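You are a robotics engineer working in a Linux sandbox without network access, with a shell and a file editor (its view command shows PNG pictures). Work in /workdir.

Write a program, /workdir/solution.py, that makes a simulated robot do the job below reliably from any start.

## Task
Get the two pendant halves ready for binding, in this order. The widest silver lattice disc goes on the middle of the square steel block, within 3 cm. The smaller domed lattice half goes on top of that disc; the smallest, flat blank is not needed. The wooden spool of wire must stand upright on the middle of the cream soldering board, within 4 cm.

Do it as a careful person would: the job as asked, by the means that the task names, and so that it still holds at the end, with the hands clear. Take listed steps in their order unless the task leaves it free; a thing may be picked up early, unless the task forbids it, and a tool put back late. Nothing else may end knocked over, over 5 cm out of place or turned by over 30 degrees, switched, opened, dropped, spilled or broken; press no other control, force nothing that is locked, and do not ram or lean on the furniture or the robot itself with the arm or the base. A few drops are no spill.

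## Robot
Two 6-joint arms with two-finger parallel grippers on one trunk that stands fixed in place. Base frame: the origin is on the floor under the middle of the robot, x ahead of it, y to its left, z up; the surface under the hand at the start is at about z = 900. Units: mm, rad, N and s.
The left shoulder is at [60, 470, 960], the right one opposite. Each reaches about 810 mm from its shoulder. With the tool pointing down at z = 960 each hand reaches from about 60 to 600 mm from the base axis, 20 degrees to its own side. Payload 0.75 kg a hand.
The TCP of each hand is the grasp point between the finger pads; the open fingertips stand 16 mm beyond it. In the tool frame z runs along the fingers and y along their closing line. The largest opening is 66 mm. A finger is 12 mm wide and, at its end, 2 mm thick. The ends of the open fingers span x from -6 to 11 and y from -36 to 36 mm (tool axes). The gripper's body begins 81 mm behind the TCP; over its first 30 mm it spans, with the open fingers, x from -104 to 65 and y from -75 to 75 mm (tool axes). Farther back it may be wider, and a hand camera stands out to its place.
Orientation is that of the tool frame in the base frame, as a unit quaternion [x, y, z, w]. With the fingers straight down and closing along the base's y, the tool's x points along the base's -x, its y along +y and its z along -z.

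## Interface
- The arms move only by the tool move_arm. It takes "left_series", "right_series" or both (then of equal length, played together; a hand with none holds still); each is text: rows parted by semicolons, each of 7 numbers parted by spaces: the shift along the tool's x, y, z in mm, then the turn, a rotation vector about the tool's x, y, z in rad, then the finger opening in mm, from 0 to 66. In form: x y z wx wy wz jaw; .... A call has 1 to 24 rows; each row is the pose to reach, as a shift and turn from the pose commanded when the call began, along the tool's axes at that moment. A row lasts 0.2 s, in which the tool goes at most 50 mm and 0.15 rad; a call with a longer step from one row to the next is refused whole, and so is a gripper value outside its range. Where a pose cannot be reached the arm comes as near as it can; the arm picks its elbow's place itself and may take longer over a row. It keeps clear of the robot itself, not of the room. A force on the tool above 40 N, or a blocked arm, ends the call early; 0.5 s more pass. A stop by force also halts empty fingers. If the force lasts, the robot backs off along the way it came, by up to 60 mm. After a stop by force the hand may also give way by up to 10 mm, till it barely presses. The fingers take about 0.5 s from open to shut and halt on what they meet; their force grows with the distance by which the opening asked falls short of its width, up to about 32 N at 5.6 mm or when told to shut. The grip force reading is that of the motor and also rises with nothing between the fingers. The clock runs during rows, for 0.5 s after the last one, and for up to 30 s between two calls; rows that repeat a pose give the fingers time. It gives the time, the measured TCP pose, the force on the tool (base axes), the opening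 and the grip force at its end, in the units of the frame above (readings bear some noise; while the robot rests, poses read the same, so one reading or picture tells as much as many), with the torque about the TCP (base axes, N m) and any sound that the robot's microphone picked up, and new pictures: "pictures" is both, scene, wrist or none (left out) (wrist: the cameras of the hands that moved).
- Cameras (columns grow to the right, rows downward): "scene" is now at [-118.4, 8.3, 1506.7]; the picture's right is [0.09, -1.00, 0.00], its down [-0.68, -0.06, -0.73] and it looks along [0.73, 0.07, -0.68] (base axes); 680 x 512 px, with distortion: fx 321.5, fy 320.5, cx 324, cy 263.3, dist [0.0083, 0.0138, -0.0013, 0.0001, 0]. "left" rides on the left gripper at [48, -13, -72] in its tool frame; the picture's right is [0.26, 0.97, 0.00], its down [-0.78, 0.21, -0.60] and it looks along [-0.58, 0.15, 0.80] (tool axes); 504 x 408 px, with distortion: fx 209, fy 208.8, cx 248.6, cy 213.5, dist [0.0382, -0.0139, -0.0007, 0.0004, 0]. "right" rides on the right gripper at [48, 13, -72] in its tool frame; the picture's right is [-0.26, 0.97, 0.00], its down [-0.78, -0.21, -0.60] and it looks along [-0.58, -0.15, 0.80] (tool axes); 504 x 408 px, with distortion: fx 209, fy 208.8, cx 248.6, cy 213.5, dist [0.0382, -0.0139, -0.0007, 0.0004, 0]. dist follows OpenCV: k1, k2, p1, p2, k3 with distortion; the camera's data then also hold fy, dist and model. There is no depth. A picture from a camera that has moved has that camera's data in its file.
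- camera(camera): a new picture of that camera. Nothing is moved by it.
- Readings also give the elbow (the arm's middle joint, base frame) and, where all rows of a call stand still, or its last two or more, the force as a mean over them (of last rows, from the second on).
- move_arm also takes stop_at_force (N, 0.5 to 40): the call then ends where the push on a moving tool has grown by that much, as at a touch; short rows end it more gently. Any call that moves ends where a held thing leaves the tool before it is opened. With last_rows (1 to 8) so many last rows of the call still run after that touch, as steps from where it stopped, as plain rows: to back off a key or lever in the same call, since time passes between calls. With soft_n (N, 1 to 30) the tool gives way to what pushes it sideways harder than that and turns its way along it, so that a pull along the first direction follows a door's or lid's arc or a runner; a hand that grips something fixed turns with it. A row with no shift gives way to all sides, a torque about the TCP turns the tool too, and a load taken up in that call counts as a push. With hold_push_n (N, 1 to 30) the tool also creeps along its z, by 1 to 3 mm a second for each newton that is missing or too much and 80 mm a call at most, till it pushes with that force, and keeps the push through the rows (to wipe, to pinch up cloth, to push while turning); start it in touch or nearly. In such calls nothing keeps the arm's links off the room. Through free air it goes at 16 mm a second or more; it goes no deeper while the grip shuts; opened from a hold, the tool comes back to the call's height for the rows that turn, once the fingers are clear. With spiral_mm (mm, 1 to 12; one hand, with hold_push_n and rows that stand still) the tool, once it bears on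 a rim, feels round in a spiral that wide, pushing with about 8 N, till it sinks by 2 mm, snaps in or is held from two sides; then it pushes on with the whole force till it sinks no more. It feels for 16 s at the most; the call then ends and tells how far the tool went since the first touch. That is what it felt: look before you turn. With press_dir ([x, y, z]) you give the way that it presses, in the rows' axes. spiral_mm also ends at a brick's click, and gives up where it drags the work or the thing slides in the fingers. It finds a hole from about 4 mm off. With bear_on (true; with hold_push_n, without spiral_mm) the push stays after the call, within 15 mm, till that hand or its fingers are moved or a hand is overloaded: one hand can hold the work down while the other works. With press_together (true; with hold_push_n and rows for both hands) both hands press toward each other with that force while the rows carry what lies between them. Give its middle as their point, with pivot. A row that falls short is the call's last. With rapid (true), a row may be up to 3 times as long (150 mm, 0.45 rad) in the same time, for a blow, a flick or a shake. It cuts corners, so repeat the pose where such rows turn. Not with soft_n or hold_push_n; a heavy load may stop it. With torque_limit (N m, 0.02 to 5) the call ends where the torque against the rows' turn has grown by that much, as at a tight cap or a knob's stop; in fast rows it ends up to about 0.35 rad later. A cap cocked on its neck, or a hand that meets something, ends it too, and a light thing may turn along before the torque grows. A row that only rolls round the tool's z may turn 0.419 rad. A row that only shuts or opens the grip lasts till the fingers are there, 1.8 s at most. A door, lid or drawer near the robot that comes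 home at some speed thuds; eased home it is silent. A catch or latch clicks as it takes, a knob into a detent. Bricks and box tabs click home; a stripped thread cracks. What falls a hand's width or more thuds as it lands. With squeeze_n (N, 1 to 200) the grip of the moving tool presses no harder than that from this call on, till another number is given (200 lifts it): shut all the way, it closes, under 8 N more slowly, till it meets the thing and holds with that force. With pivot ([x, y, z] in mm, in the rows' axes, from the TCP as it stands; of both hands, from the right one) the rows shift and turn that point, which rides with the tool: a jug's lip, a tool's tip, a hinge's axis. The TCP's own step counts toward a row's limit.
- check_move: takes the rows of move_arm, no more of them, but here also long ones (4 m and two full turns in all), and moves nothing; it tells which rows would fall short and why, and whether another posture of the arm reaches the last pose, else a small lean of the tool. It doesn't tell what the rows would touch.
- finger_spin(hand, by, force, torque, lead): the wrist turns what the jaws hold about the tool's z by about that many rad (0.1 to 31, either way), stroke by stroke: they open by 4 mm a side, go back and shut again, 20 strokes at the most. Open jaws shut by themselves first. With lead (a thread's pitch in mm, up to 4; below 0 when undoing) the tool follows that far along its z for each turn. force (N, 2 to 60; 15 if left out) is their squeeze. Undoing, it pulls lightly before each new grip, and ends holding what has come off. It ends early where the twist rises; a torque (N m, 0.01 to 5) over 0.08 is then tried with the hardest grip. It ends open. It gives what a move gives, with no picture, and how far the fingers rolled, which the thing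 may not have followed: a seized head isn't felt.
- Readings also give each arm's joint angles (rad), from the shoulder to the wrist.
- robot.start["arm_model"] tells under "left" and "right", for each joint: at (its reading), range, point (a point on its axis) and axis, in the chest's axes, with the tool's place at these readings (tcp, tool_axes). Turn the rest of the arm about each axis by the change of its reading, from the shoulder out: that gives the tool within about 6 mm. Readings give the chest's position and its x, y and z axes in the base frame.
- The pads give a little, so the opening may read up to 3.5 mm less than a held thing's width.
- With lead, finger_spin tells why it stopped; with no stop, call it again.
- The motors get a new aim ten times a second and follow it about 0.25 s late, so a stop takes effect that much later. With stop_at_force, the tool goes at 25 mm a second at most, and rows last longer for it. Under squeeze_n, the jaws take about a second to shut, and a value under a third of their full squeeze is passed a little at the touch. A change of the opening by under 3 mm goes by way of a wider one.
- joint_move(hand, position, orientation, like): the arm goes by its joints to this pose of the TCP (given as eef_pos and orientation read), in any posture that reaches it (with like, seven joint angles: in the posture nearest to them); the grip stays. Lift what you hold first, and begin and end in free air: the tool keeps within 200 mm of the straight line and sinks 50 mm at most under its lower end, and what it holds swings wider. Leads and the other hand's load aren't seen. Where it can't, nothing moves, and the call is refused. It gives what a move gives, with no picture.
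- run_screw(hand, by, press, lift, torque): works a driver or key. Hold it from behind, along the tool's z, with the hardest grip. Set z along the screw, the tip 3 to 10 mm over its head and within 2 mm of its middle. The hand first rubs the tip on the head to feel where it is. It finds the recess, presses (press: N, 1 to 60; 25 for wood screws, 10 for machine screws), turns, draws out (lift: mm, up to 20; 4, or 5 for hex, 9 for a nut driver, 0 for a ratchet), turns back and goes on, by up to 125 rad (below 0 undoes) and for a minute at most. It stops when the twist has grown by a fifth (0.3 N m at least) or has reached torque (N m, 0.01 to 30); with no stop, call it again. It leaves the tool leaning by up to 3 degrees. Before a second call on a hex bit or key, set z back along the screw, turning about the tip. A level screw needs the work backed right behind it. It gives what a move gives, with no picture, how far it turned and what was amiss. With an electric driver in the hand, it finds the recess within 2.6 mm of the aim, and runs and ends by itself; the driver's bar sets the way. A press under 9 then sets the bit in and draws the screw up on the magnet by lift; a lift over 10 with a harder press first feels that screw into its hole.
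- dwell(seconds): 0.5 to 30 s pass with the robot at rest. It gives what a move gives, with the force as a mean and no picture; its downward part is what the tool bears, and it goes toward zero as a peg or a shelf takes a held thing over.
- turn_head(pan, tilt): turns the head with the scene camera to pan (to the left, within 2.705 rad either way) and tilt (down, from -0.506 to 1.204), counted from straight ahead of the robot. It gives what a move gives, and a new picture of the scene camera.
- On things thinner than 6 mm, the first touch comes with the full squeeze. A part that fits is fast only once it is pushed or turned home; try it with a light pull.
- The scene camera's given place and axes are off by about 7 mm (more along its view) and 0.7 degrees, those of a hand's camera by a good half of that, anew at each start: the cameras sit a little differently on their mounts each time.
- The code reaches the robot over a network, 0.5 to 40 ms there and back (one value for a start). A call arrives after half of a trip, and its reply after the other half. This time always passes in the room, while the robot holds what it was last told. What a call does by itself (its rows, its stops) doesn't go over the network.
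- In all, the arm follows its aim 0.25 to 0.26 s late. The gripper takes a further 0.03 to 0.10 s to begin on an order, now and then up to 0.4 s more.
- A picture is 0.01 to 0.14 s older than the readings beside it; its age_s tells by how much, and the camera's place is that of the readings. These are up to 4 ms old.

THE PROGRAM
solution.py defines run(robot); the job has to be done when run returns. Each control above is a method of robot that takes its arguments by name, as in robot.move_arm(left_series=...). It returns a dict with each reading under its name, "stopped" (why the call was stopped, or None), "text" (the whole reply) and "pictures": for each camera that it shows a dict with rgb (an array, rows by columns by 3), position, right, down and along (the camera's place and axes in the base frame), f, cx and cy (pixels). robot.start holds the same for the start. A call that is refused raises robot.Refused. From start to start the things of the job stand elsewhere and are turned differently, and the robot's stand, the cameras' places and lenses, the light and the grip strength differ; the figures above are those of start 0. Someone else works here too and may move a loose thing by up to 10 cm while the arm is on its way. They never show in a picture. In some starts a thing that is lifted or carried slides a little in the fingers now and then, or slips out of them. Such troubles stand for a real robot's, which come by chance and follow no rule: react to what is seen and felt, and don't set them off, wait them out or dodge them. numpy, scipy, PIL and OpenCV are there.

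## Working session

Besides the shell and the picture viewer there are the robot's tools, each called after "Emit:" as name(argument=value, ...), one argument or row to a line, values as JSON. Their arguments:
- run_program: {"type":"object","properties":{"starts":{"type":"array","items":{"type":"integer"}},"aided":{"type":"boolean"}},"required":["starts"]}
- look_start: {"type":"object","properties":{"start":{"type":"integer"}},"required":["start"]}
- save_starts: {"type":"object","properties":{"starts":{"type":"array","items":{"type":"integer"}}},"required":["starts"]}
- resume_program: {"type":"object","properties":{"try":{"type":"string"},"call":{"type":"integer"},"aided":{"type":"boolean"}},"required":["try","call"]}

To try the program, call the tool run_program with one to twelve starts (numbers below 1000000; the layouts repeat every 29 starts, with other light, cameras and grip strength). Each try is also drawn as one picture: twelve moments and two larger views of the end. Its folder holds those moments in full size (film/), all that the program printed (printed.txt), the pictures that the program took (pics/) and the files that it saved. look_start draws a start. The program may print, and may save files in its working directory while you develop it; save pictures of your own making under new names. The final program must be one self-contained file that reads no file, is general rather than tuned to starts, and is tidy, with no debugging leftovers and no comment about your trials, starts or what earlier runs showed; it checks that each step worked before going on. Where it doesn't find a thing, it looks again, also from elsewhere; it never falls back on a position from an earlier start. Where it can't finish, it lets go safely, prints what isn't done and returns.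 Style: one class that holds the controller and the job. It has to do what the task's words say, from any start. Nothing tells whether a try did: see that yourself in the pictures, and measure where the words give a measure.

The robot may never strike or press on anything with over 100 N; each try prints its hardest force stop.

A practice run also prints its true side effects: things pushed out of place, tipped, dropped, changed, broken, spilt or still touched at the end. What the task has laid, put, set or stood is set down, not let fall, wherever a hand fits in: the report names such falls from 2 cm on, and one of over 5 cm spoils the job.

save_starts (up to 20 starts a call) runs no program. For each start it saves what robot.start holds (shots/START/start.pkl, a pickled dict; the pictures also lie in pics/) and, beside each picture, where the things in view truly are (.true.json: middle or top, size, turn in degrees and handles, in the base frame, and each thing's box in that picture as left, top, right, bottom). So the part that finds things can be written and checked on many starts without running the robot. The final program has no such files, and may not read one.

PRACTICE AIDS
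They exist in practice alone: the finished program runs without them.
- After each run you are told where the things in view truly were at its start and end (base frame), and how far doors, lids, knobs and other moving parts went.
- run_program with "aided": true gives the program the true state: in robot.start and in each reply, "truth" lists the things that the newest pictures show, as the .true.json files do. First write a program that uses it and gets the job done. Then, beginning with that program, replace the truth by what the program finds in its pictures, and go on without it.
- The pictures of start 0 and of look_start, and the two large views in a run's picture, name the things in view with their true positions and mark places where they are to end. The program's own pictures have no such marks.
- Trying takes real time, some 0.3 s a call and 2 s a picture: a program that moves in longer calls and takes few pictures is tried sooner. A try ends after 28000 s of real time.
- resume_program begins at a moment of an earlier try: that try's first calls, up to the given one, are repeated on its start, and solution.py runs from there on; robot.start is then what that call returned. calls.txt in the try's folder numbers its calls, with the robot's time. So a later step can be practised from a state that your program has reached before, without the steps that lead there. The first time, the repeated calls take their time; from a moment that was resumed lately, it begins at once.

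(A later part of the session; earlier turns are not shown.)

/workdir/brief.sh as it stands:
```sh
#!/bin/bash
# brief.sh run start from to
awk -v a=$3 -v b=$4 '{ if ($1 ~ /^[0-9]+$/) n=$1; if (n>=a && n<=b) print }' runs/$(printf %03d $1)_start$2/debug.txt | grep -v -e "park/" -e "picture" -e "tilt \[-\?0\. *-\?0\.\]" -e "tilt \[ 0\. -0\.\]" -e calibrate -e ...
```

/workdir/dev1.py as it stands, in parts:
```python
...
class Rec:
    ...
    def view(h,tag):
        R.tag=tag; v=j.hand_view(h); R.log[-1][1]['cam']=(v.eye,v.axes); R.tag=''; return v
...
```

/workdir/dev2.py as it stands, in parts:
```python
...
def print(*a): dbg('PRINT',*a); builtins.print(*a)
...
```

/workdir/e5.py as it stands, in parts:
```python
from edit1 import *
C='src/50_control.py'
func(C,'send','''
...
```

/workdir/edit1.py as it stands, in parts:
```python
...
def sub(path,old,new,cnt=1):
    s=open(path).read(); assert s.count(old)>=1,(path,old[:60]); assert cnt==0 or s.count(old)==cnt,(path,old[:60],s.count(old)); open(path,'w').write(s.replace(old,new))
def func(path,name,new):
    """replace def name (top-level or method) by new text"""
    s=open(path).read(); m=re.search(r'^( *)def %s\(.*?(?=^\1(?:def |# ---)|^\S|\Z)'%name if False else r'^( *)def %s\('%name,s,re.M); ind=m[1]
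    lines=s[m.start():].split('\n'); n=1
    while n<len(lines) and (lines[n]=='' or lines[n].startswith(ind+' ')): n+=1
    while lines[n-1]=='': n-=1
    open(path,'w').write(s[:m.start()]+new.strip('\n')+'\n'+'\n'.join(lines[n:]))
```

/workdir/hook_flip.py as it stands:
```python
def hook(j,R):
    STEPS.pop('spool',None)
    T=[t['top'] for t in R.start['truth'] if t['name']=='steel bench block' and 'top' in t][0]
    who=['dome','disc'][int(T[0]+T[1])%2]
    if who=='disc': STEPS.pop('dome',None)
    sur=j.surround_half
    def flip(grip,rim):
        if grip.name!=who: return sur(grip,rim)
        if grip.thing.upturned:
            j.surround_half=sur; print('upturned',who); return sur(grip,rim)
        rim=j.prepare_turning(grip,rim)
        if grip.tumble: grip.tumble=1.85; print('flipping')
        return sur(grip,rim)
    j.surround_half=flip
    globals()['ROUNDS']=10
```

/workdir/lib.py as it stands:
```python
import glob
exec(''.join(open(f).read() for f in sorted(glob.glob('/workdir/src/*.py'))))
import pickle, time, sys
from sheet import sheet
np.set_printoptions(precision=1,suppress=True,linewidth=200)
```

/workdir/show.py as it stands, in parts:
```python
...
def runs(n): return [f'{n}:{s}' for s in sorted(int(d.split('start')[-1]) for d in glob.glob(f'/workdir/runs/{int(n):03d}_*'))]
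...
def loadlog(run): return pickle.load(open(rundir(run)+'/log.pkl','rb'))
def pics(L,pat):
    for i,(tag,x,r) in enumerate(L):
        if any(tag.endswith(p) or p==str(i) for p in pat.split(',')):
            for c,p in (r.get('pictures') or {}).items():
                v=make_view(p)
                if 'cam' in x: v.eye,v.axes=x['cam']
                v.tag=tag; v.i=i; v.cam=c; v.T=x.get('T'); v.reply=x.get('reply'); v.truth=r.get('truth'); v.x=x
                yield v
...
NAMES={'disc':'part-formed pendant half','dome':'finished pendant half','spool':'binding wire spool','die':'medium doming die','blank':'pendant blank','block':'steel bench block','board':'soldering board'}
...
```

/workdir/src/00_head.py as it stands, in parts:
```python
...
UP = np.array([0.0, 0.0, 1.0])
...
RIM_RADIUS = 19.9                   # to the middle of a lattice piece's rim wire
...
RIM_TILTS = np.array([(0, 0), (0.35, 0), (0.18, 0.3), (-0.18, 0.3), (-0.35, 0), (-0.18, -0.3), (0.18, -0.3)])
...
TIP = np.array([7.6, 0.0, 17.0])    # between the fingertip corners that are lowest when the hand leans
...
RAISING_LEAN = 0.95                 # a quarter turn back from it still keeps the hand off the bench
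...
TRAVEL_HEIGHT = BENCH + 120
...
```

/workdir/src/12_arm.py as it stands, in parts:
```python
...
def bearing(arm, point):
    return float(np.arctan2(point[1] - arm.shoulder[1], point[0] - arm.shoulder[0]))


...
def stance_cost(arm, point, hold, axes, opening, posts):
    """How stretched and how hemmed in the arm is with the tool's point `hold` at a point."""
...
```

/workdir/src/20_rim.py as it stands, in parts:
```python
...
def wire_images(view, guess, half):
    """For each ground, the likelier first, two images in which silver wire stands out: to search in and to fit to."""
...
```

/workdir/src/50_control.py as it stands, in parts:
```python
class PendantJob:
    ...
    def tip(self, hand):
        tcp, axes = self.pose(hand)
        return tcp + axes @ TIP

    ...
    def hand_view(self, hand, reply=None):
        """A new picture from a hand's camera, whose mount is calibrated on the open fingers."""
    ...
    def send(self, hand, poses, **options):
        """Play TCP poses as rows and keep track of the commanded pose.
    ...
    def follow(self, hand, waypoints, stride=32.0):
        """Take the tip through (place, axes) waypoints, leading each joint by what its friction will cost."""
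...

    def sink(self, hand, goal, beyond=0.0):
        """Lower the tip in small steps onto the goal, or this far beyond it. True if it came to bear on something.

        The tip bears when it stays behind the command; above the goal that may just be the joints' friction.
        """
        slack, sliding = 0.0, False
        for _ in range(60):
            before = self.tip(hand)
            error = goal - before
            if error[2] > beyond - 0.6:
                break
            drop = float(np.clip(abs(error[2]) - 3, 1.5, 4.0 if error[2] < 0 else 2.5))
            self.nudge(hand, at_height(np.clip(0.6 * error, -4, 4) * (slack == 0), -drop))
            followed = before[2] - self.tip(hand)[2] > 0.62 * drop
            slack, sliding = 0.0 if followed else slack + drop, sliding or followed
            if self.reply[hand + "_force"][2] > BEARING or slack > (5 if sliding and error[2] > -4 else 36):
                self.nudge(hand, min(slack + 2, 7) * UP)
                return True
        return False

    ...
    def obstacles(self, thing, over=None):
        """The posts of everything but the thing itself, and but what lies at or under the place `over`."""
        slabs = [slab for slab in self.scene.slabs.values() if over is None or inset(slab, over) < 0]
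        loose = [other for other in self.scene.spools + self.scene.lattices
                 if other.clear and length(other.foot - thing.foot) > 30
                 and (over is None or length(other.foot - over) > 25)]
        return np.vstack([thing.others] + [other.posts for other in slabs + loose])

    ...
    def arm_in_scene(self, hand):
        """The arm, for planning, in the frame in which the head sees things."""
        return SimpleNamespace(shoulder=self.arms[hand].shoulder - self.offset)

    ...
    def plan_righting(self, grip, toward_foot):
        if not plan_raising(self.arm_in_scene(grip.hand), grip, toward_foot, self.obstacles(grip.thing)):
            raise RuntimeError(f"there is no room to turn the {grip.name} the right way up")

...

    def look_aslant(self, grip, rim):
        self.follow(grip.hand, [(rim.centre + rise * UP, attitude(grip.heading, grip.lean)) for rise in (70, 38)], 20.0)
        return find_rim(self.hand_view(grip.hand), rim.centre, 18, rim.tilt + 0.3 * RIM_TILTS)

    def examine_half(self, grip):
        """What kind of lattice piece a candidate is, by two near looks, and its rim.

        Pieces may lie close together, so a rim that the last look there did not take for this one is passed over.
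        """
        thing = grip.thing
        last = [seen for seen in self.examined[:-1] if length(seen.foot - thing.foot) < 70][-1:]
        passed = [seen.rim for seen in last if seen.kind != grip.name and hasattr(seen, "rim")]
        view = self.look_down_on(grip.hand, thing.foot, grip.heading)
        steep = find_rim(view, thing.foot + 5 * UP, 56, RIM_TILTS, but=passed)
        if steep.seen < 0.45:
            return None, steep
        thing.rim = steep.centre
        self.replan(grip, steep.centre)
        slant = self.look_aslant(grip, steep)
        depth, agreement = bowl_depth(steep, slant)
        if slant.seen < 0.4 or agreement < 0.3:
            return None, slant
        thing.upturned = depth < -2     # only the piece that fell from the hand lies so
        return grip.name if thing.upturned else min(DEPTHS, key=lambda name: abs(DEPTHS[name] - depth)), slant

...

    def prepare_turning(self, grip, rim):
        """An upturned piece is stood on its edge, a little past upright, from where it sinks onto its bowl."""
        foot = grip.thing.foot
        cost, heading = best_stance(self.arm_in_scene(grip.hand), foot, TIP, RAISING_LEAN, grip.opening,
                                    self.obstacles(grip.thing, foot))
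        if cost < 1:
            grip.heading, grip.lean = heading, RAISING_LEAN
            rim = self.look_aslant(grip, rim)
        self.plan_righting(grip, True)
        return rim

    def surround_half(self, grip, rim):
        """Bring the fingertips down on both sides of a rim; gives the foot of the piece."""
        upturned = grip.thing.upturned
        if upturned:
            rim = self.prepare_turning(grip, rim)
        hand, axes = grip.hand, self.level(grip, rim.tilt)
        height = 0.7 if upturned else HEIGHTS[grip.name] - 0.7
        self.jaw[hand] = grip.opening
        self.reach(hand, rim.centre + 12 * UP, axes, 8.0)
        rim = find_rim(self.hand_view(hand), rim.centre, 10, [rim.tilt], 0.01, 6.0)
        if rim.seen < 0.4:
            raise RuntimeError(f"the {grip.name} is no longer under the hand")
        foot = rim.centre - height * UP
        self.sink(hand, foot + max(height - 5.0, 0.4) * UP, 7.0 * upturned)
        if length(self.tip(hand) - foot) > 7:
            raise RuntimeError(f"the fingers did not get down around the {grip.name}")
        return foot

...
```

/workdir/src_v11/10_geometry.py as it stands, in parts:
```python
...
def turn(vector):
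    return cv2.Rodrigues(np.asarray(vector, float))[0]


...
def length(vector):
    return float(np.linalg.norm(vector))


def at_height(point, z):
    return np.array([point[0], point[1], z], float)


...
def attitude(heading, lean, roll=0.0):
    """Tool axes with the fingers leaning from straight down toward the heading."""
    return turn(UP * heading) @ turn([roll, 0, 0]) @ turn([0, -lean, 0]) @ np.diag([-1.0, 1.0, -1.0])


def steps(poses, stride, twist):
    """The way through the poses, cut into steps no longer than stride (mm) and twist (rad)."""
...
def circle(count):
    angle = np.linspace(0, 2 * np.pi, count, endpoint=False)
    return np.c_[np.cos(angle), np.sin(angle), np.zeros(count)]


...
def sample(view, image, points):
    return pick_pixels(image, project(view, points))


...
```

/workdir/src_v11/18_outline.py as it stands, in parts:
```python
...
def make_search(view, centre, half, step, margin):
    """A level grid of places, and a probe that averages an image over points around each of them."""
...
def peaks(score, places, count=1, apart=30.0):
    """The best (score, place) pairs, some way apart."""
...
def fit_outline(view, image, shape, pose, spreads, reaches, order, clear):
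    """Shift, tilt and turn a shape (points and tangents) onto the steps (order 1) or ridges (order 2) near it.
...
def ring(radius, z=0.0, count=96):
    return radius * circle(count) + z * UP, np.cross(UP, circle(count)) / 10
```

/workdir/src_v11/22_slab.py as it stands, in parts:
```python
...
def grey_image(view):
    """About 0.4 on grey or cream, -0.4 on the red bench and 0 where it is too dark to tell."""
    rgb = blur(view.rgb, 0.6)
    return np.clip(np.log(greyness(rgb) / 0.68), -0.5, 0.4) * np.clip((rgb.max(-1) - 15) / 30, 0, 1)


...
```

```bash
cd /workdir && python3 - <<'EOF'
from edit1 import *
a='src/12_arm.py'
func(a,'best_stance','''
def best_stance(arm, point, hold, lean, opening, posts, swings=(0, 0.25, -0.25, 0.5, -0.5, 0.8, -0.8, 1.1, -1.1)):
    """Cost and heading of the best stance at this lean."""
    straight = bearing(arm, point)
    return min((0.5 * abs(swing) + stance_cost(arm, point, hold, attitude(straight + swing, lean), opening, posts),
                straight + swing) for swing in swings)
''')
r='src/20_rim.py'
func(r,'find_rim','''
def find_rim(view, guess, half, tilts, tilt_spread=0.1, rise=14.0, but=(), upturned=False):
    """Centre and tilt of the lattice rim that shows best near the guess, and the share of it that is seen."""
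    images = wire_images(view, guess, half)
    places, probe = make_search(view, guess, half, 1.0, 28)
    barred = sum(np.linalg.norm((places - place)[..., :2], axis=-1) < 15 for place in but)
    sight = at_height(guess - view.eye, 0)
    hidden = (circle(96) @ sight > 0.2 * length(sight)) & upturned
    fits = []
    for tilt, (ground, (coarse, fine)) in product(tilts, images.items()):
        rim, best = circle(96)[~hidden][::2] @ turn([*tilt, 0]).T, []
        for z in np.arange(-rise, rise + 1, 2.0):
            on, outside, inside = (probe(coarse, (RIM_RADIUS + offset) * rim + z * UP) for offset in (0, 3, -3))
            best += peaks(on - 0.85 * outside - 0.15 * inside - barred, places + z * UP)
        centre = max(best, key=lambda peak: peak[0])[1]
        fit = fit_outline(view, fine, [part[~hidden] for part in ring(RIM_RADIUS)], [*centre, *tilt, 0],
                          [50, 50, 50, tilt_spread, tilt_spread, 1e-3], (4, 3, 2, 2), 2, 2.0)
        if ground == "bench":
            fit.seen *= np.mean(sample(view, grey_image(view), (fit.centre + (RIM_RADIUS + 3) * rim)[None]) < 0.2)
        fits.append(fit)
        if fit.seen > 0.7:
            break
    return SimpleNamespace(**vars(max(fits, key=lambda fit: fit.seen)), view=view, images=images)
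''')
EOF
cat > t37.py <<'EOF'
from show import *
for r,who,lo in (('15:4','dome',100),('15:21','disc',60),('15:11','disc',60)):
  V=[v for v in pics(loadlog(r),'surround_half,prepare_turning/look_aslant') if v.T[NAMES[who]]['tilt']>170][:8]
  for v in V:
    p=np.array(v.T[NAMES[who]]['centre']); g=at_height(p,900)
    if v.tag.endswith('aslant'):
        a=find_rim(v,g,18,[(0,0)]); b=find_rim(v,g,18,[(0,0)],0.04,upturned=True)
    else:
        a=find_rim(v,g,10,[a.tilt],0.01,6.0); b=find_rim(v,b.centre,10,[b.tilt],0.01,6.0,upturned=True)
    print(r,v.i,v.tag[-5:],a.centre-g,np.degrees(a.tilt),'%.2f'%a.seen,'|',b.centre-g,np.degrees(b.tilt),'%.2f'%b.seen)
EOF
python3 t37.py | sed 's/  */ /g'
```

```text
15:4 91 slant [ 2.1 -2. 2.3] [3.2 1.7] 0.67 | [ 2.1 -2.1 2.3] [2.8 1.7] 0.76
15:4 93 _half [3.5 0.3 5. ] [3.1 1.7] 0.43 | [ 3.3 -0.3 4.9] [2.7 1.8] 0.63
15:4 112 slant [ 1.9 5.8 -4.2] [-3.9 3.2] 0.59 | [ 2.9 6.4 -3.7] [-3. -0.6] 0.80
15:4 114 _half [ 2.8 7.4 -3.6] [-3.7 3.1] 0.56 | [ 4.3 8.2 -3.2] [-3.1 -0.4] 0.72
15:4 137 slant [ 3.2 7.3 -5.3] [-2.8 2.4] 0.63 | [ 2.5 6.7 -3.9] [-2.9 -0.5] 0.93
15:4 139 _half [ 1.6 7.8 -3. ] [-3.1 2.1] 0.57 | [ 2.9 8.7 -3. ] [-3.1 -0.2] 0.93
15:4 166 slant [ 2.4 6.9 -4.1] [-3.6 2.1] 0.61 | [ 12.3 10. -10.3] [0.3 0.4] 0.71
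15:4 168 _half [ 3.7 10.5 -3.6] [-4.2 2.3] 0.41 | [ 5.1 11.5 -4.4] [-0.1 0.5] 0.61
15:21 79 _half [-0.3 2.2 1.2] [-3.6 2.3] 0.43 | [ -31.9 -190.4 -8.6] [-0.1 0.5] 0.24
15:21 88 _half [ 0.7 1.9 -0.3] [-2.9 2.1] 0.42 | [ -17.6 -183.2 -2.1] [-0.1 0.5] 0.00
15:21 125 slant [4.5 3.7 4.3] [ 1.4 -0.4] 0.77 | [4.5 3.7 4.3] [ 1.3 -0.3] 0.89
15:21 127 _half [4.4 3. 4.8] [ 1.1 -0.3] 0.66 | [4.6 3.1 4.6] [ 1. -0.3] 0.89
15:11 80 _half [-1.6 -2.6 1.5] [0.5 0.1] 0.56 | [212.4 -39.7 -23.8] [ 1. -0.2] 0.26
15:11 125 slant [-1.4 2.4 0.2] [-0.7 4.5] 0.70 | [-0.8 1.3 -1.1] [0.8 3.6] 0.70
15:11 127 _half [ 1.5 1.7 -0.4] [0.1 4.5] 0.68 | [ 1.6 1.9 -0.5] [0.7 4. ] 0.89
15:11 149 slant [ 1.7 -1.4 -5. ] [ 1.6 -0.5] 0.55 | [-1.1 3.1 0. ] [0.2 4.4] 0.85
15:11 151 _half [ 5.9 -5.4 -4. ] [1.7 0.1] 0.36 | [1.5 3. 0.2] [0.2 4.5] 0.94
```

```bash
cd /workdir && bash brief.sh 15 4 92 101 90 | grep -v PRINT; bash brief.sh 15 4 118 127 90| grep -v PRINT;  bash brief.sh 15 4 144 151 90| grep -v PRINT; python3 - <<'EOF'
from show import *
L=loadlog('15:4')
for i in (93,99,100,101,114,124,125,126,127,139,148,149,150,151,262,263):
    r=L[i][2] if 'left_eef_pos' in L[i][2] else L[i-1][2]; A=Rotation.from_quat(r['left_orientation']).as_matrix(); print(i,np.array(r['left_eef_pos'])+A@TIP,'lean %.2f head %.2f roll %.1f'%(np.arccos(-A[2,2]),np.arctan2(A[1,2],A[0,2]),np.degrees(A[2,1])))
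EOF
```

```text
 92 half/reach l [370 69 912] F [-12, 10, 2] 56.1
 * find_rim [371 70 903] tilt [2 1] seen 0.49 score 0.00
 94 half/sink l [370 68 911] F [-3, 2, 4] 56.1
 95 half/sink l [372 68 907] F [0, 0, 4] 56.1
 96 half/sink l [372 68 906] F [5, -2, 5] 56.1
 97 half/sink l [372 68 906] F [6, -3, 7] 56.1
 98 half/sink l [372 69. 906] F [9, -2, 9] 56.1
 99 half/sink l [372 68 906] F [1, 0, 9] 56.4
 100 half/sink l [372 69. 906] F [-9, 6, 1] 56.1
 101 grasp/set_jaw l [369 66. 910] F [-0, -0, 0] 16.8
 T finished [370, 75, 904] 180
 118 half/sink l [376 87 903] F [1, -6, 3] 55.5
 119 half/sink l [376 87 903] F [0, -4, 5] 55.5
 120 half/sink l [376 87 899] F [0, -3, 6] 55.5
 121 half/sink l [376 87 898] F [1, -4, 6] 55.5
 122 half/sink l [376 88 898] F [0, -3, 6] 55.5
 123 half/sink l [376 88 898] F [-0, -2, 7] 55.8
 124 half/sink l [376 88 898. ] F [-0, -1, 8] 55.8
 125 half/sink l [376 88 897] F [-1, -3, 11] 55.8
 126 half/sink l [376 88 897] F [-0, -1, 3] 55.5
 127 grasp/set_jaw l [375 89 898] F [-2, 1, 4] 0.0
 T finished [403, 85, 904] 180
 144 half/sink l [407 92 904] F [0, -2, 5] 55.5
 145 half/sink l [407 91 899] F [-2, 1, 4] 55.5
 146 half/sink l [408 91 898] F [0, -5, 6] 55.5
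 147 half/sink l [408 91 898] F [-1, -2, 6] 55.5
 148 half/sink l [408 91 898] F [-1, -3, 9] 55.8
 149 half/sink l [408 91 898] F [-1, -5, 10] 55.8
 150 half/sink l [408 91 898] F [-1, 3, 2] 55.5
 151 grasp/set_jaw l [410 92. 903] F [-0, 2, 5] 15.0
 T finished [404, 82, 904] 180
93 [370.1  69.4 912.8] lean 0.91 head -2.06 roll -2.8
99 [372.7  68.9 906.6] lean 0.92 head -2.04 roll -2.4
100 [372.5  69.  906.3] lean 0.91 head -2.04 roll -2.7
101 [369.2  66.  910.5] lean 0.93 head -2.05 roll -3.0
114 [376.3  88.2 907.7] lean 0.89 head 0.16 roll -3.1
124 [376.5  88.1 898. ] lean 0.89 head 0.13 roll -5.0
125 [376.5  88.2 897.9] lean 0.90 head 0.13 roll -4.9
126 [376.1  88.3 897.7] lean 0.90 head 0.13 roll -4.4
127 [375.2  89.2 898.3] lean 0.90 head 0.13 roll -4.9
139 [404.8  93.1 907.2] lean 0.90 head 0.19 roll -4.2
148 [408.5  91.2 898.7] lean 0.90 head 0.16 roll -6.6
149 [408.5  91.2 898.5] lean 0.91 head 0.15 roll -6.5
150 [408.1  91.3 898.2] lean 0.91 head 0.16 roll -5.8
151 [410.8  92.  903.6] lean 0.91 head 0.16 roll -6.0
262 [431.2  76.  897.4] lean 0.92 head -0.12 roll -4.0
263 [433.3  78.4 897.5] lean 0.92 head -0.11 roll -4.6
```

```bash
cd /workdir && python3 - <<'EOF'
from show import *
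for r in runs(15):
  L=loadlog(r); cur=[]; n=0
  for i,(tag,x,q) in enumerate(L):
    if 'surround_half/reach' in tag: cur=[]
    if 'surround_half/reach' in tag or 'surround_half/sink' in tag or 'grasp' in tag:
        A=Rotation.from_quat(q['left_orientation']).as_matrix(); tip=np.array(q['left_eef_pos'])+A@TIP; cur.append('%.0f:%.1f'%(tip[2]-900,np.degrees(A[2,1])))
        if 'grasp' in tag:
            who=min(('disc','dome'),key=lambda k:length(np.array(x['T'][NAMES[k]]['centre'])-tip))
            if L[i-1][1]['T'][NAMES[who]]['tilt']>170 and n<4:
                n+=1; print(r,i,who,'lean %.2f w %.2f gap %.0f'%(np.arccos(-A[2,2]),q['left_joint angles'][5],q['left_finger_gap']),' '.join(cur[:1]+cur[-8:-2:2]+cur[-2:]))
EOF
```

```text
15:4 101 dome lean 0.93 w 1.21 gap 17 13:-2.8 11:-2.4 7:-2.2 7:-2.5 6:-2.7 11:-3.0
15:4 127 dome lean 0.90 w 1.05 gap 0 8:-3.1 -0:-5.0 -2:-5.0 -2:-5.0 -2:-4.4 -2:-4.9
15:4 151 dome lean 0.91 w 1.04 gap 15 7:-4.2 4:-6.5 -1:-6.6 -1:-6.6 -2:-5.8 4:-6.0
15:4 176 dome lean 0.92 w 0.78 gap 39 6:-3.4 3:-3.4 -3:-3.4 -3:-3.3 -3:-3.3 -3:-3.3
15:11 88 disc lean 0.45 w 0.55 gap 39 12:-1.9 9:-2.0 3:-2.0 1:-2.1 0:-2.2 1:-2.3
15:11 136 disc lean 0.92 w 0.64 gap 39 10:-4.6 2:-4.8 1:-4.7 0:-4.4 0:-4.4 0:-4.6
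15:11 162 disc lean 0.95 w 0.64 gap 39 13:-4.4 2:-4.7 0:-4.4 0:-4.3 -0:-4.3 -0:-4.5
15:13 126 dome lean 0.45 w 0.55 gap 39 13:1.7 2:1.9 -1:1.8 -1:1.9 -2:1.9 -2:1.9
15:13 158 dome lean 0.46 w 0.56 gap 39 12:2.5 5:2.5 -1:2.6 -1:2.5 -1:2.4 -1:2.4
15:13 190 dome lean 0.46 w 0.56 gap 39 13:2.0 4:2.1 -0:2.1 -1:2.1 -2:2.0 -1:2.2
15:13 223 dome lean 0.45 w 0.57 gap 39 11:2.6 8:2.6 1:2.6 -1:2.7 -1:2.5 -1:2.4
15:21 97 disc lean 0.45 w 0.58 gap 39 11:1.0 3:1.2 -0:1.3 -2:1.2 -2:1.1 -2:1.1
15:21 138 disc lean 0.96 w 1.18 gap 40 15:1.0 6:0.6 4:0.5 4:0.6 4:0.9 3:0.9
15:23 265 disc lean 0.46 w 0.62 gap 39 14:3.3 6:3.3 4:3.4 2:3.3 2:3.3 2:3.2
```

```bash
cd /workdir && python3 - <<'EOF'
from edit1 import *
p='src/50_control.py'
func(p,'nudge','''
    def nudge(self, hand, shift, roll=0.0):
        """Shift the command, and raise the closing line's left end by the roll."""
        tcp, axes = self.command[hand]
        self.send(hand, steps([(tcp, axes), (tcp + shift, turn(roll * np.cross(axes[:, 1], UP)) @ axes)], 4.0, 0.1))
''')
sub(p,'''        slack, sliding = 0.0, False
''','''        slack, sliding, roll = 0.0, False, self.axes(hand)[2, 1] if roll is None else roll
''')
sub(p,'def sink(self, hand, goal, beyond=0.0):','def sink(self, hand, goal, beyond=0.0, roll=None):')
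sub(p,'''            self.nudge(hand, at_height(np.clip(0.6 * error, -4, 4) * (slack == 0), -drop))
''','''            askew = np.clip(roll - self.axes(hand)[2, 1], -0.03, 0.03)
            self.nudge(hand, at_height(np.clip(0.6 * error, -4, 4) * (slack == 0), -drop),
                       0.7 * askew * (slack == 0 and abs(askew) > 0.01))
''')
sub(p,'min(slack + 2, 7) * UP','min(slack + 2, 7 if self.held else 3) * UP')
sub(p,'7.0 * upturned)','7.0 * upturned, grip.roll)')
func(p,'look_aslant','''
    def look_aslant(self, grip, rim):
        axes = attitude(grip.heading, grip.lean)
        self.follow(grip.hand, [(rim.centre + rise * UP, axes) for rise in (70, 38)], 20.0)
        return self.hand_view(grip.hand)
''')
sub(p,'slant = self.look_aslant(grip, steep)','slant = find_rim(self.look_aslant(grip, steep), steep.centre, 18, steep.tilt + 0.3 * RIM_TILTS)')
func(p,'prepare_turning','''
    def prepare_turning(self, grip, rim):
        """An upturned piece is stood on its edge, a little past upright, from where it sinks onto its bowl."""
        foot = grip.thing.foot
        cost, heading = best_stance(self.arm_in_scene(grip.hand), foot, TIP, RAISING_LEAN, grip.opening,
                                    self.obstacles(grip.thing, foot), np.linspace(-1.8, 1.8, 19))
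        if cost < 1.5:
            self.follow(grip.hand, [(at_height(rim.centre, TRAVEL_HEIGHT), attitude(way, 0.3))
                                    for way in (grip.heading, heading)])
            grip.heading, grip.lean = heading, RAISING_LEAN
        self.plan_righting(grip, True)
        return find_rim(self.look_aslant(grip, rim), grip.thing.rim, 18, 0.15 * RIM_TILTS, 0.04, upturned=True)
''')
sub(p,'[rim.tilt], 0.01, 6.0)','[rim.tilt], 0.01, 6.0, upturned=upturned)')
sub('src/20_rim.py','if fit.seen > 0.7:','if fit.seen > (0.85 if upturned else 0.7):')
sub('hook_flip.py',"rim=j.prepare_turning(grip,rim)","j.prepare_turning(grip,rim); rim=find_rim(j.hand_view(grip.hand),rim.centre,18,0.3*RIM_TILTS)")
sub('hook_flip.py',"=10","=9")
EOF
bash build.sh dev2.py hook_flip.py
```

```text
unused ['NAMES', 'hook'] long []
missing attrs [] unused methods []
```

Emit:
run_program(
  starts=[13,1,23,4,15],
  aided=true,
)

```text
start 13: the program ran to its end; ended at 222 s after 152 calls; force stops 0; side effects: none; picture: runs/016_start13/film.png
truly, at the start (base frame, mm): part-formed pendant half middle [250.0, 157.0, 902.0], turned -26.0 degrees; steel bench block top [498.0, 144.0, 920.0], turned 156.0 degrees; finished pendant half middle [326.0, 108.0, 904.0], turned -44.0 degrees; binding wire spool middle [564.0, -65.0, 925.0], turned -145.0 degrees; soldering board top [342.0, -76.0, 914.0], turned 78.0 degrees; soldering board middle [342.0, -76.0, 907.0], turned 80.0 degrees; steel bench block middle [498.0, 144.0, 910.0], turned 162.0 degrees; silver ring middle [481.0, -263.0, 906.0], turned -90.0 degrees; silver ring middle [473.0, -287.0, 906.0], turned -90.0 degrees; silver ring middle [505.0, -263.0, 906.0], turned -90.0 degrees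; parts dish middle [493.0, -280.0, 909.0], turned -90.0 degrees; silver ring middle [493.0, -301.0, 906.0], turned -90.0 degrees; silver ring middle [513.0, -287.0, 906.0], turned -90.0 degrees; hand file middle [568.0, -275.0, 911.0], turned -86.0 degrees; medium doming die middle [560.0, 320.0, 926.0], turned -90.0 degrees; pendant blank middle [503.0, -390.0, 901.0], turned -90.0 degrees
truly, at the end (base frame, mm): part-formed pendant half middle [500.0, 143.0, 922.0], turned -48.0 degrees; steel bench block top [498.0, 144.0, 920.0], turned 156.0 degrees; finished pendant half middle [501.0, 144.0, 926.0], turned -70.0 degrees; binding wire spool middle [564.0, -65.0, 925.0], turned -145.0 degrees; soldering board top [342.0, -76.0, 914.0], turned 78.0 degrees; gas knob middle [498.0, -510.0, 1056.0], turned to 0.0 degrees (shut 0.0, open 90.0); nail brush middle [512.0, -750.0, 917.0], turned -90.0 degrees; spark button middle [489.0, -484.0, 1025.0], slid to -0.0 (shut 0.0, open 5.0); smallest ball punch middle [560.0, 724.0, 950.0], turned -90.0 degrees; butane torch middle [504.0, -526.0, 972.0], turned -70.0 degrees; slim ball punch middle [560.0, 672.0, 951.0], turned -90.0 degrees; smaller ball punch middle [560.0, 620.0, 952.0], turned -90.0 degrees; small ball punch middle [560.0, 568.0, 953.0], turned -90.0 degrees; punch rack middle [560.0, 620.0, 920.0], turned -90.0 degrees; medium ball punch middle [560.0, 516.0, 955.0], turned -90.0 degrees
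truly, parts that move: spark button slides from 0 (shut) to 5 (open) mm: -0 at the start, -0 to -0 on the way, -0 at the end; gas knob turns from 0 (shut) to 90 (open) degrees: 0 at the start, 0 to 0 on the way, 0 at the end; chain-nose pliers handle turns from 0 (shut) to 28 (open) degrees: 0 at the start, 0 to 0 on the way, 0 at the end
The disc is 1 mm from the middle of the block.
flipping
upturned dome
The dome is 2 mm from the middle of the block.
The job is done.

start 1: the program ran to its end; ended at 405 s after 248 calls; force stops 0; side effects: pendant tipped; picture: runs/016_start1/film.png
truly, at the start (base frame, mm): part-formed pendant half middle [295.0, 302.0, 902.0], turned -1.0 degrees; steel bench block top [486.0, 123.0, 920.0], turned -176.0 degrees; finished pendant half middle [317.0, 102.0, 904.0], turned 85.0 degrees; binding wire spool middle [585.0, 31.0, 925.0], turned -177.0 degrees; soldering board top [371.0, -62.0, 914.0], turned -38.0 degrees; soldering board middle [371.0, -62.0, 907.0], turned -36.0 degrees; steel bench block middle [486.0, 123.0, 910.0], turned -170.0 degrees; medium doming die middle [560.0, 320.0, 926.0], turned -90.0 degrees; silver ring middle [482.0, -263.0, 906.0], turned -90.0 degrees; silver ring middle [474.0, -287.0, 906.0], turned -90.0 degrees; silver ring middle [506.0, -263.0, 906.0], turned -90.0 degrees; parts dish middle [494.0, -280.0, 909.0], turned -90.0 degrees; hand file middle [569.0, -275.0, 911.0], turned -86.0 degrees; silver ring middle [514.0, -286.0, 906.0], turned -90.0 degrees; medium ball punch middle [560.0, 516.0, 955.0], turned -90.0 degrees
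truly, at the end (base frame, mm): part-formed pendant half middle [504.0, 386.0, 902.0], turned 112.0 degrees; steel bench block top [486.0, 123.0, 920.0], turned -176.0 degrees; finished pendant half middle [317.0, 102.0, 904.0], turned 85.0 degrees; binding wire spool middle [585.0, 31.0, 925.0], turned -177.0 degrees; soldering board top [371.0, -62.0, 914.0], turned -38.0 degrees; nail brush middle [512.0, -750.0, 917.0], turned -90.0 degrees; gas knob middle [499.0, -510.0, 1056.0], turned to 0.0 degrees (shut 0.0, open 90.0); spark button middle [490.0, -484.0, 1025.0], slid to -0.0 (shut 0.0, open 5.0); smallest ball punch middle [560.0, 724.0, 950.0], turned -90.0 degrees; slim ball punch middle [560.0, 672.0, 951.0], turned -90.0 degrees; butane torch middle [505.0, -526.0, 972.0], turned -70.0 degrees; smaller ball punch middle [560.0, 620.0, 952.0], turned -90.0 degrees; small ball punch middle [560.0, 568.0, 953.0], turned -90.0 degrees; punch rack middle [560.0, 620.0, 920.0], turned -90.0 degrees; medium ball punch middle [560.0, 516.0, 955.0], turned -90.0 degrees
truly, parts that move: gas knob turns from 0 (shut) to 90 (open) degrees: 0 at the start, 0 to 0 on the way, 0 at the end; spark button slides from 0 (shut) to 5 (open) mm: -0 at the start, -0 to -0 on the way, -0 at the end; chain-nose pliers handle turns from 0 (shut) to 28 (open) degrees: 0 at the start, 0 to 0 on the way, 0 at the end
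Trouble: looking for the disc at [284. 294.] showed nothing.
flipping
Trouble: stopped in row 5 (left hand): the held thing left the tool; the commanded pose is now the measured one.
flipping
Trouble: stopped in row 24 (left hand): the held thing left the tool; the commanded pose is now the measured one.
flipping
upturned disc
Trouble: the fingers, 0 mm apart, do not hold the disc.
Trouble: stopped in row 21 (left hand): the held thing left the tool; the commanded pose is now the measured one.
Trouble: the fingers, 0 mm apart, do not hold the disc.
Not done: placing the disc

start 23: the program ran to its end; ended at 184 s after 113 calls; force stops 0; side effects: none; picture: runs/016_start23/film.png
truly, at the start (base frame, mm): part-formed pendant half middle [335.0, 153.0, 902.0], turned -178.0 degrees; steel bench block top [563.0, 192.0, 920.0], turned -14.0 degrees; finished pendant half middle [379.0, 62.0, 904.0], turned -80.0 degrees; binding wire spool middle [628.0, -28.0, 925.0], turned 42.0 degrees; soldering board top [352.0, -102.0, 914.0], turned -16.0 degrees; soldering board middle [352.0, -102.0, 907.0], turned -14.0 degrees; steel bench block middle [563.0, 192.0, 910.0], turned -8.0 degrees; medium doming die middle [560.0, 320.0, 926.0], turned -90.0 degrees; silver ring middle [578.0, -263.0, 906.0], turned -90.0 degrees; silver ring middle [570.0, -287.0, 906.0], turned -90.0 degrees; silver ring middle [602.0, -263.0, 906.0], turned -90.0 degrees; parts dish middle [590.0, -280.0, 909.0], turned -90.0 degrees; medium ball punch middle [560.0, 516.0, 955.0], turned -90.0 degrees; silver ring middle [590.0, -301.0, 906.0], turned -90.0 degrees; silver ring middle [610.0, -286.0, 906.0], turned -90.0 degrees
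truly, at the end (base frame, mm): part-formed pendant half middle [565.0, 190.0, 922.0], turned -126.0 degrees; steel bench block top [563.0, 192.0, 920.0], turned -14.0 degrees; finished pendant half middle [379.0, 62.0, 904.0], turned -80.0 degrees; binding wire spool middle [628.0, -28.0, 925.0], turned 42.0 degrees; soldering board top [352.0, -102.0, 914.0], turned -16.0 degrees; nail brush middle [512.0, -750.0, 917.0], turned -90.0 degrees; smallest ball punch middle [560.0, 724.0, 950.0], turned -90.0 degrees; slim ball punch middle [560.0, 672.0, 951.0], turned -90.0 degrees; smaller ball punch middle [560.0, 620.0, 952.0], turned -90.0 degrees; small ball punch middle [560.0, 568.0, 953.0], turned -90.0 degrees; punch rack middle [560.0, 620.0, 920.0], turned -90.0 degrees; medium ball punch middle [560.0, 516.0, 955.0], turned -90.0 degrees
truly, parts that move: gas knob turns from 0 (shut) to 90 (open) degrees: 0 at the start, 0 to 0 on the way, 0 at the end; chain-nose pliers handle turns from 0 (shut) to 28 (open) degrees: 0 at the start, 0 to 0 on the way, 0 at the end
flipping
upturned disc
Trouble: the disc is no longer under the hand.
The disc is 4 mm from the middle of the block.
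The job is done.

start 4: the program ran to its end; ended at 342 s after 243 calls; force stops 0; side effects: none; picture: runs/016_start4/film.png
truly, at the start (base frame, mm): part-formed pendant half middle [377.0, 209.0, 902.0], turned -39.0 degrees; steel bench block top [512.0, 194.0, 920.0], turned -139.0 degrees; finished pendant half middle [280.0, 58.0, 904.0], turned -30.0 degrees; binding wire spool middle [611.0, -61.0, 925.0], turned 179.0 degrees; soldering board top [332.0, -167.0, 914.0], turned -2.0 degrees; soldering board middle [332.0, -167.0, 907.0], turned 0.0 degrees; steel bench block middle [512.0, 194.0, 910.0], turned -133.0 degrees; medium doming die middle [560.0, 320.0, 926.0], turned -90.0 degrees; silver ring middle [543.0, -295.0, 906.0], turned -90.0 degrees; silver ring middle [535.0, -319.0, 906.0], turned -90.0 degrees; silver ring middle [567.0, -295.0, 906.0], turned -90.0 degrees; parts dish middle [555.0, -312.0, 909.0], turned -90.0 degrees; silver ring middle [555.0, -333.0, 906.0], turned -90.0 degrees; silver ring middle [575.0, -318.0, 906.0], turned -90.0 degrees; hand file middle [630.0, -307.0, 911.0], turned -86.0 degrees; medium ball punch middle [560.0, 516.0, 955.0], turned -90.0 degrees
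truly, at the end (base frame, mm): part-formed pendant half middle [514.0, 193.0, 922.0], turned -17.0 degrees; steel bench block top [512.0, 194.0, 920.0], turned -139.0 degrees; finished pendant half middle [514.0, 191.0, 926.0], turned 50.0 degrees; binding wire spool middle [611.0, -61.0, 925.0], turned 179.0 degrees; soldering board top [332.0, -167.0, 914.0], turned -2.0 degrees; nail brush middle [512.0, -750.0, 917.0], turned -90.0 degrees; gas knob middle [560.0, -542.0, 1056.0], turned to 0.0 degrees (shut 0.0, open 90.0); smallest ball punch middle [560.0, 724.0, 950.0], turned -90.0 degrees; slim ball punch middle [560.0, 672.0, 951.0], turned -90.0 degrees; spark button middle [551.0, -516.0, 1025.0], slid to -0.0 (shut 0.0, open 5.0); smaller ball punch middle [560.0, 620.0, 952.0], turned -90.0 degrees; butane torch middle [566.0, -558.0, 972.0], turned -70.0 degrees; small ball punch middle [560.0, 568.0, 953.0], turned -90.0 degrees; punch rack middle [560.0, 620.0, 920.0], turned -90.0 degrees; medium ball punch middle [560.0, 516.0, 955.0], turned -90.0 degrees
truly, parts that move: gas knob turns from 0 (shut) to 90 (open) degrees: 0 at the start, 0 to 0 on the way, 0 at the end; spark button slides from 0 (shut) to 5 (open) mm: -0 at the start, -0 to -0 on the way, -0 at the end; chain-nose pliers handle turns from 0 (shut) to 28 (open) degrees: 0 at the start, 0 to 0 on the way, 0 at the end
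Trouble: stopped in row 13 (left hand): the held thing left the tool; the commanded pose is now the measured one.
The disc is 3 mm from the middle of the block.
flipping
upturned dome
Trouble: stopped in row 1 (left hand): the held thing left the tool; the commanded pose is now the measured one.
The dome is 8 mm from the middle of the block.
The job is done.

start 15: the program ran to its end; ended at 249 s after 163 calls; force stops 0; side effects: none; picture: runs/016_start15/film.png
truly, at the start (base frame, mm): part-formed pendant half middle [439.0, 279.0, 902.0], turned -126.0 degrees; steel bench block top [545.0, 157.0, 920.0], turned -47.0 degrees; finished pendant half middle [406.0, 69.0, 904.0], turned 99.0 degrees; binding wire spool middle [548.0, 25.0, 925.0], turned 34.0 degrees; soldering board top [345.0, -55.0, 914.0], turned -173.0 degrees; soldering board middle [345.0, -55.0, 907.0], turned -171.0 degrees; steel bench block middle [545.0, 157.0, 910.0], turned -41.0 degrees; silver ring middle [550.0, -263.0, 906.0], turned -90.0 degrees; silver ring middle [542.0, -287.0, 906.0], turned -90.0 degrees; medium doming die middle [610.0, 320.0, 926.0], turned -90.0 degrees; parts dish middle [562.0, -280.0, 909.0], turned -90.0 degrees; silver ring middle [574.0, -263.0, 906.0], turned -90.0 degrees; silver ring middle [582.0, -286.0, 906.0], turned -90.0 degrees; hand file middle [637.0, -275.0, 911.0], turned -86.0 degrees
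truly, at the end (base frame, mm): part-formed pendant half middle [548.0, 156.0, 922.0], turned -134.0 degrees; steel bench block top [545.0, 157.0, 920.0], turned -47.0 degrees; finished pendant half middle [549.0, 156.0, 926.0], turned -43.0 degrees; binding wire spool middle [548.0, 25.0, 925.0], turned 34.0 degrees; soldering board top [345.0, -55.0, 914.0], turned -173.0 degrees; nail brush middle [562.0, -750.0, 917.0], turned -90.0 degrees; gas knob middle [567.0, -510.0, 1056.0], turned to 0.0 degrees (shut 0.0, open 90.0); smallest ball punch middle [610.0, 724.0, 950.0], turned -90.0 degrees; slim ball punch middle [610.0, 672.0, 951.0], turned -90.0 degrees; spark button middle [558.0, -484.0, 1025.0], slid to -0.0 (shut 0.0, open 5.0); smaller ball punch middle [610.0, 620.0, 952.0], turned -90.0 degrees; butane torch middle [573.0, -526.0, 972.0], turned -70.0 degrees; small ball punch middle [610.0, 568.0, 953.0], turned -90.0 degrees
truly, parts that move: gas knob turns from 0 (shut) to 90 (open) degrees: 0 at the start, 0 to 0 on the way, 0 at the end; spark button slides from 0 (shut) to 5 (open) mm: -0 at the start, -0 to -0 on the way, -0 at the end; chain-nose pliers handle turns from 0 (shut) to 28 (open) degrees: 0 at the start, 0 to 0 on the way, 0 at the end
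The disc is 2 mm from the middle of the block.
flipping
Trouble: the dome is no longer under the hand.
flipping
upturned dome
The dome is 7 mm from the middle of the block.
The job is done.
```

```bash
cd /workdir && grep -e PRINT -e "T part" -e grasp -e "carry/" -e "put_down" runs/016_start1/debug.txt | sed 's/  */ /g; s/F \[.*\]//; s/\.[0-9]//g; s/T part-form/T/; s/PRINT Trouble//; s/grasp.set_jaw/G/; s/\/follow//; s/carry/c/' | cut -c1-34 | tr '\n' ';' | cut -c1-2100; echo; grep -A2 -e "surround_half/reach" runs/016_start1/debug.txt | grep find_rim | sed 's/  */ /g; s/score.*//'; grep -e "prepare_turning/look" -A3 runs/016_start1/debug.txt | grep find_rim | tail -4 | sed 's/  */ /g; s/score.*//'
```

```text
 T [285, 351, 902] 0; T [284, 356, 902] 0;: looking for the disc at [284. 29; T [278, 382, 902] 0; 26 G l [277 378 905]  39; 27 c/reach l [277 378 928]  39; T [278, 381, 925] 1; 28 c l [381. 295 928]  39; T [385, 305, 931] 4; 29 c l [406 275 925]  39; T [410, 284, 930] 4; T [413, 284, 927] 4; T [413, 284, 921] 4; T [413, 285, 917] 4; T [412, 286, 913] 4;PRINT flipping; 67 G l [407 277 894]  39; 68 c/reach l [406 277 935]  0;: stopped in row 5 (left hand): th;PRINT flipping; 89 G l [407 278 894]  39; T [416, 288, 903] 2; 90 c/reach l [407 277 935]  39; T [415, 289, 943] 2; 91 c l [359 222 983]  4; T [343, 215, 902] 0;: stopped in row 24 (left hand): t;PRINT flipping; 112 G l [343 212 896]  39; 113 c/reach l [342 213. 935]  39; T [340, 215, 940] 2; 114 c l [324 278 950]  39; T [328, 281, 952] 95; 115 c l [320 292. 937]  39; T [326, 295, 940] 112; T [326, 296, 936] 112; T [326, 296, 932] 112; T [326, 296, 928] 112; T [326, 297, 924] 112; T [328, 288, 902] 180;PRINT upturned disc; 148 G l [328 280 904. ]  39; 149 c/reach l [327 280 926]  39; T [328, 288, 924] 180; 150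 c l [421 303 925]  39; T [424, 310, 929] 176; 151 c l [441 306 926. ]  39; T [443, 312, 930] 176; T [445, 313, 928] 176; T [446, 312, 925] 176; T [446, 312, 922] 176; T [446, 312, 918] 176; T [446, 313, 914] 176; T [446, 313, 909] 176; 191 G l [440 309 894]  0; T [485, 368, 902] 180;: the fingers, 0 mm apart, do not ; 215 G l [486 367 905]  39; 216 c/reach l [483 368 973]  39; T [484, 371, 970] 180; 217 c l [454 321 924]  15; T [464, 330, 902] 180;: stopped in row 21 (left hand): t; 243 G l [459 322 894]  0; T [504, 386, 902] 180;: the fingers, 0 mm apart, do not ;PRINT Not done: placing the disc;

 * find_rim [278. 378.1 910.1] tilt [-2.4 -2. ] seen 0.94 
 * find_rim [407.3 277. 899.2] tilt [-3.2 -1.1] seen 0.78 
 * find_rim [407.2 277.9 898.9] tilt [-3.2 -1.1] seen 0.77 
 * find_rim [344. 211.8 901. ] tilt [ 1.1 -0.8] seen 0.86 
 * find_rim [327.5 281.5 904.3] tilt [-0.2 -0. ] seen 0.80 
 * find_rim [442.3 306.9 895.7] tilt [-3.1 -1.3] seen 0.87 
 * find_rim [484.7 365.7 907.3] tilt [-1.7 -1.1] seen 0.94 
 * find_rim [459.6 321.7 896.6] tilt [-1.6 -1.9] seen 0.91 
 * find_rim [327.4 279.8 904.4] tilt [-0.1 -0.1] seen 0.87 
 * find_rim [443.4 304.5 896.4] tilt [-2.8 -1.2] seen 0.78 
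 * find_rim [485.6 364. 907.1] tilt [-1.7 -1. ] seen 0.94 
 * find_rim [461.1 319.7 897.5] tilt [-1.2 -1.8] seen 0.76 
```

```bash
cd /workdir && ls && cat build.sh && wc -l src/*.py && cat src/00_head.py
```

```text
__pycache__
base_exp.py
brief.sh
build.sh
check.py
dev1.py
dev2.py
e1.py
e2.py
e3.py
e4.py
e5.py
edit1.py
geo.py
hook_drop.py
hook_flip.py
hook_tip.py
kin.py
leads.npy
leads2.npy
lib.py
mont.py
old_rim.py
pics
runs
sheet.py
shots
show.py
sinks.py
slabviews.pkl
slides.py
solution.py
src
src_v10
src_v11
src_v9
start0
summ.py
t1.py
t10.py
t11.py
t12.py
t13.py
t14.py
t15.py
t16.py
t17.py
t18.py
t19.py
t2.py
t20.py
t21.py
t22.py
t23.py
t24.py
t25.py
t26.py
t27.py
t28.py
t29.py
t3.py
t30.py
t31.py
t32.py
t33.py
t34.py
t35.py
t36.py
t37.py
t38.py
t4.py
t5.py
t6.py
t7.py
t8.py
t9.py
v
vis.py
#!/bin/bash
cd /workdir; cat src/*.py "$@" > solution.py; python3 check.py
   50 src/00_head.py
  103 src/10_geometry.py
  209 src/12_arm.py
   37 src/15_fingers.py
   77 src/18_outline.py
   54 src/20_rim.py
   48 src/22_slab.py
   82 src/24_spool.py
   92 src/30_scene.py
  526 src/50_control.py
    4 src/90_run.py
 1282 total
"""Stack the two pendant halves on the steel block and stand the wire spool on the soldering board."""
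from itertools import cycle, product
from types import SimpleNamespace

import cv2
import numpy as np
from scipy import ndimage
from scipy.optimize import least_squares
from scipy.spatial.transform import Rotation

UP = np.array([0.0, 0.0, 1.0])
HANDS = ("left", "right")

# The steps in their order: the thing, the slab it goes on, and how far from the middle it may be left (mm).
STEPS = {"disc": ("block", 18.0), "dome": ("block", 25.0), "spool": ("board", 25.0)}
ROUNDS = 24
GAZES = ((0.05, 0.8), (0.3, 0.9), (-0.25, 0.9), (0.0, 0.65))        # the head's pan and tilt
HEAD_ERROR = np.array([55.0, 55.0, 12.0])                           # how far off its camera may place a thing

# The things, in mm.
BENCH = 900.0
MIDDLE, EXTENT = np.array([490.0, 50.0, BENCH]), (300.0, 520.0)     # the part of the bench that is searched
SLABS = {"block": (100.0, 20.0), "board": (150.0, 14.0)}    # side, height
RIM_RADIUS = 19.9                   # to the middle of a lattice piece's rim wire
HEIGHTS = {"blank": 2.0, "disc": 5.0, "dome": 8.0}
DEPTHS = {"blank": 0.0, "disc": 3.3, "dome": 6.9}
RIM_TILTS = np.array([(0, 0), (0.35, 0), (0.18, 0.3), (-0.18, 0.3), (-0.35, 0), (-0.18, -0.3), (0.18, -0.3)])
SPOOL_RADIUS, SPOOL_HEIGHT, FLANGE = 16.5, 50.0, 4.0
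WOOD_HUE = 0.15 + 0.17j            # log(red / green) + i log(green / blue)

# The hand, in its tool frame.
TIP = np.array([7.6, 0.0, 17.0])    # between the fingertip corners that are lowest when the hand leans
PAD = np.array([2.7, 0.0, 2.0])
FINGER_OUTLINE = TIP + np.array([[4.9, 7.7, -20.0], [0, 0.7, 0], [-9.8, 0.7, 0], [-15.5, 1.7, -20.0]])
EYE = np.array([48.0, 0.0, -72.0])
WRIST = np.array([0.0, 0.0, -200.0])
OPEN, RIM_OPENING = 66.0, 56.0
SQUEEZE, BEARING = 20.0, 14.0       # N: the grip, and an upward push that friction alone does not give
RAISING_LEAN = 0.95                 # a quarter turn back from it still keeps the hand off the bench
TUMBLES = {"spool": np.pi / 2, "disc": 1.67, "dome": 1.67}
SPOOL_GRIP = 40.0                   # height of the pads above the spool's foot

# The arm: its span from shoulder to wrist, and how far friction lets each joint trail (rad) when it runs
# backward or forward, with the fingertips 300 mm and 700 mm from the shoulder.
SPAN = (165.0, 600.0)
TRAIL_NEAR = np.array([[-3, -11, -11, -3, -5, -3], [3, 14, 4, 3, 7, 3]]) / 1000
TRAIL_FAR = np.array([[-3, -43, -2, -3, -15, -3], [3, 7, 14, 3, -2, 3]]) / 1000
TRAVEL_HEIGHT = BENCH + 120
LOW, BERTH = 60.0, 50.0             # how high most things on the bench are at most, and the berth for tall ones
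MARGIN = 22.0                       # under a carried thing, for the arm's sag
```

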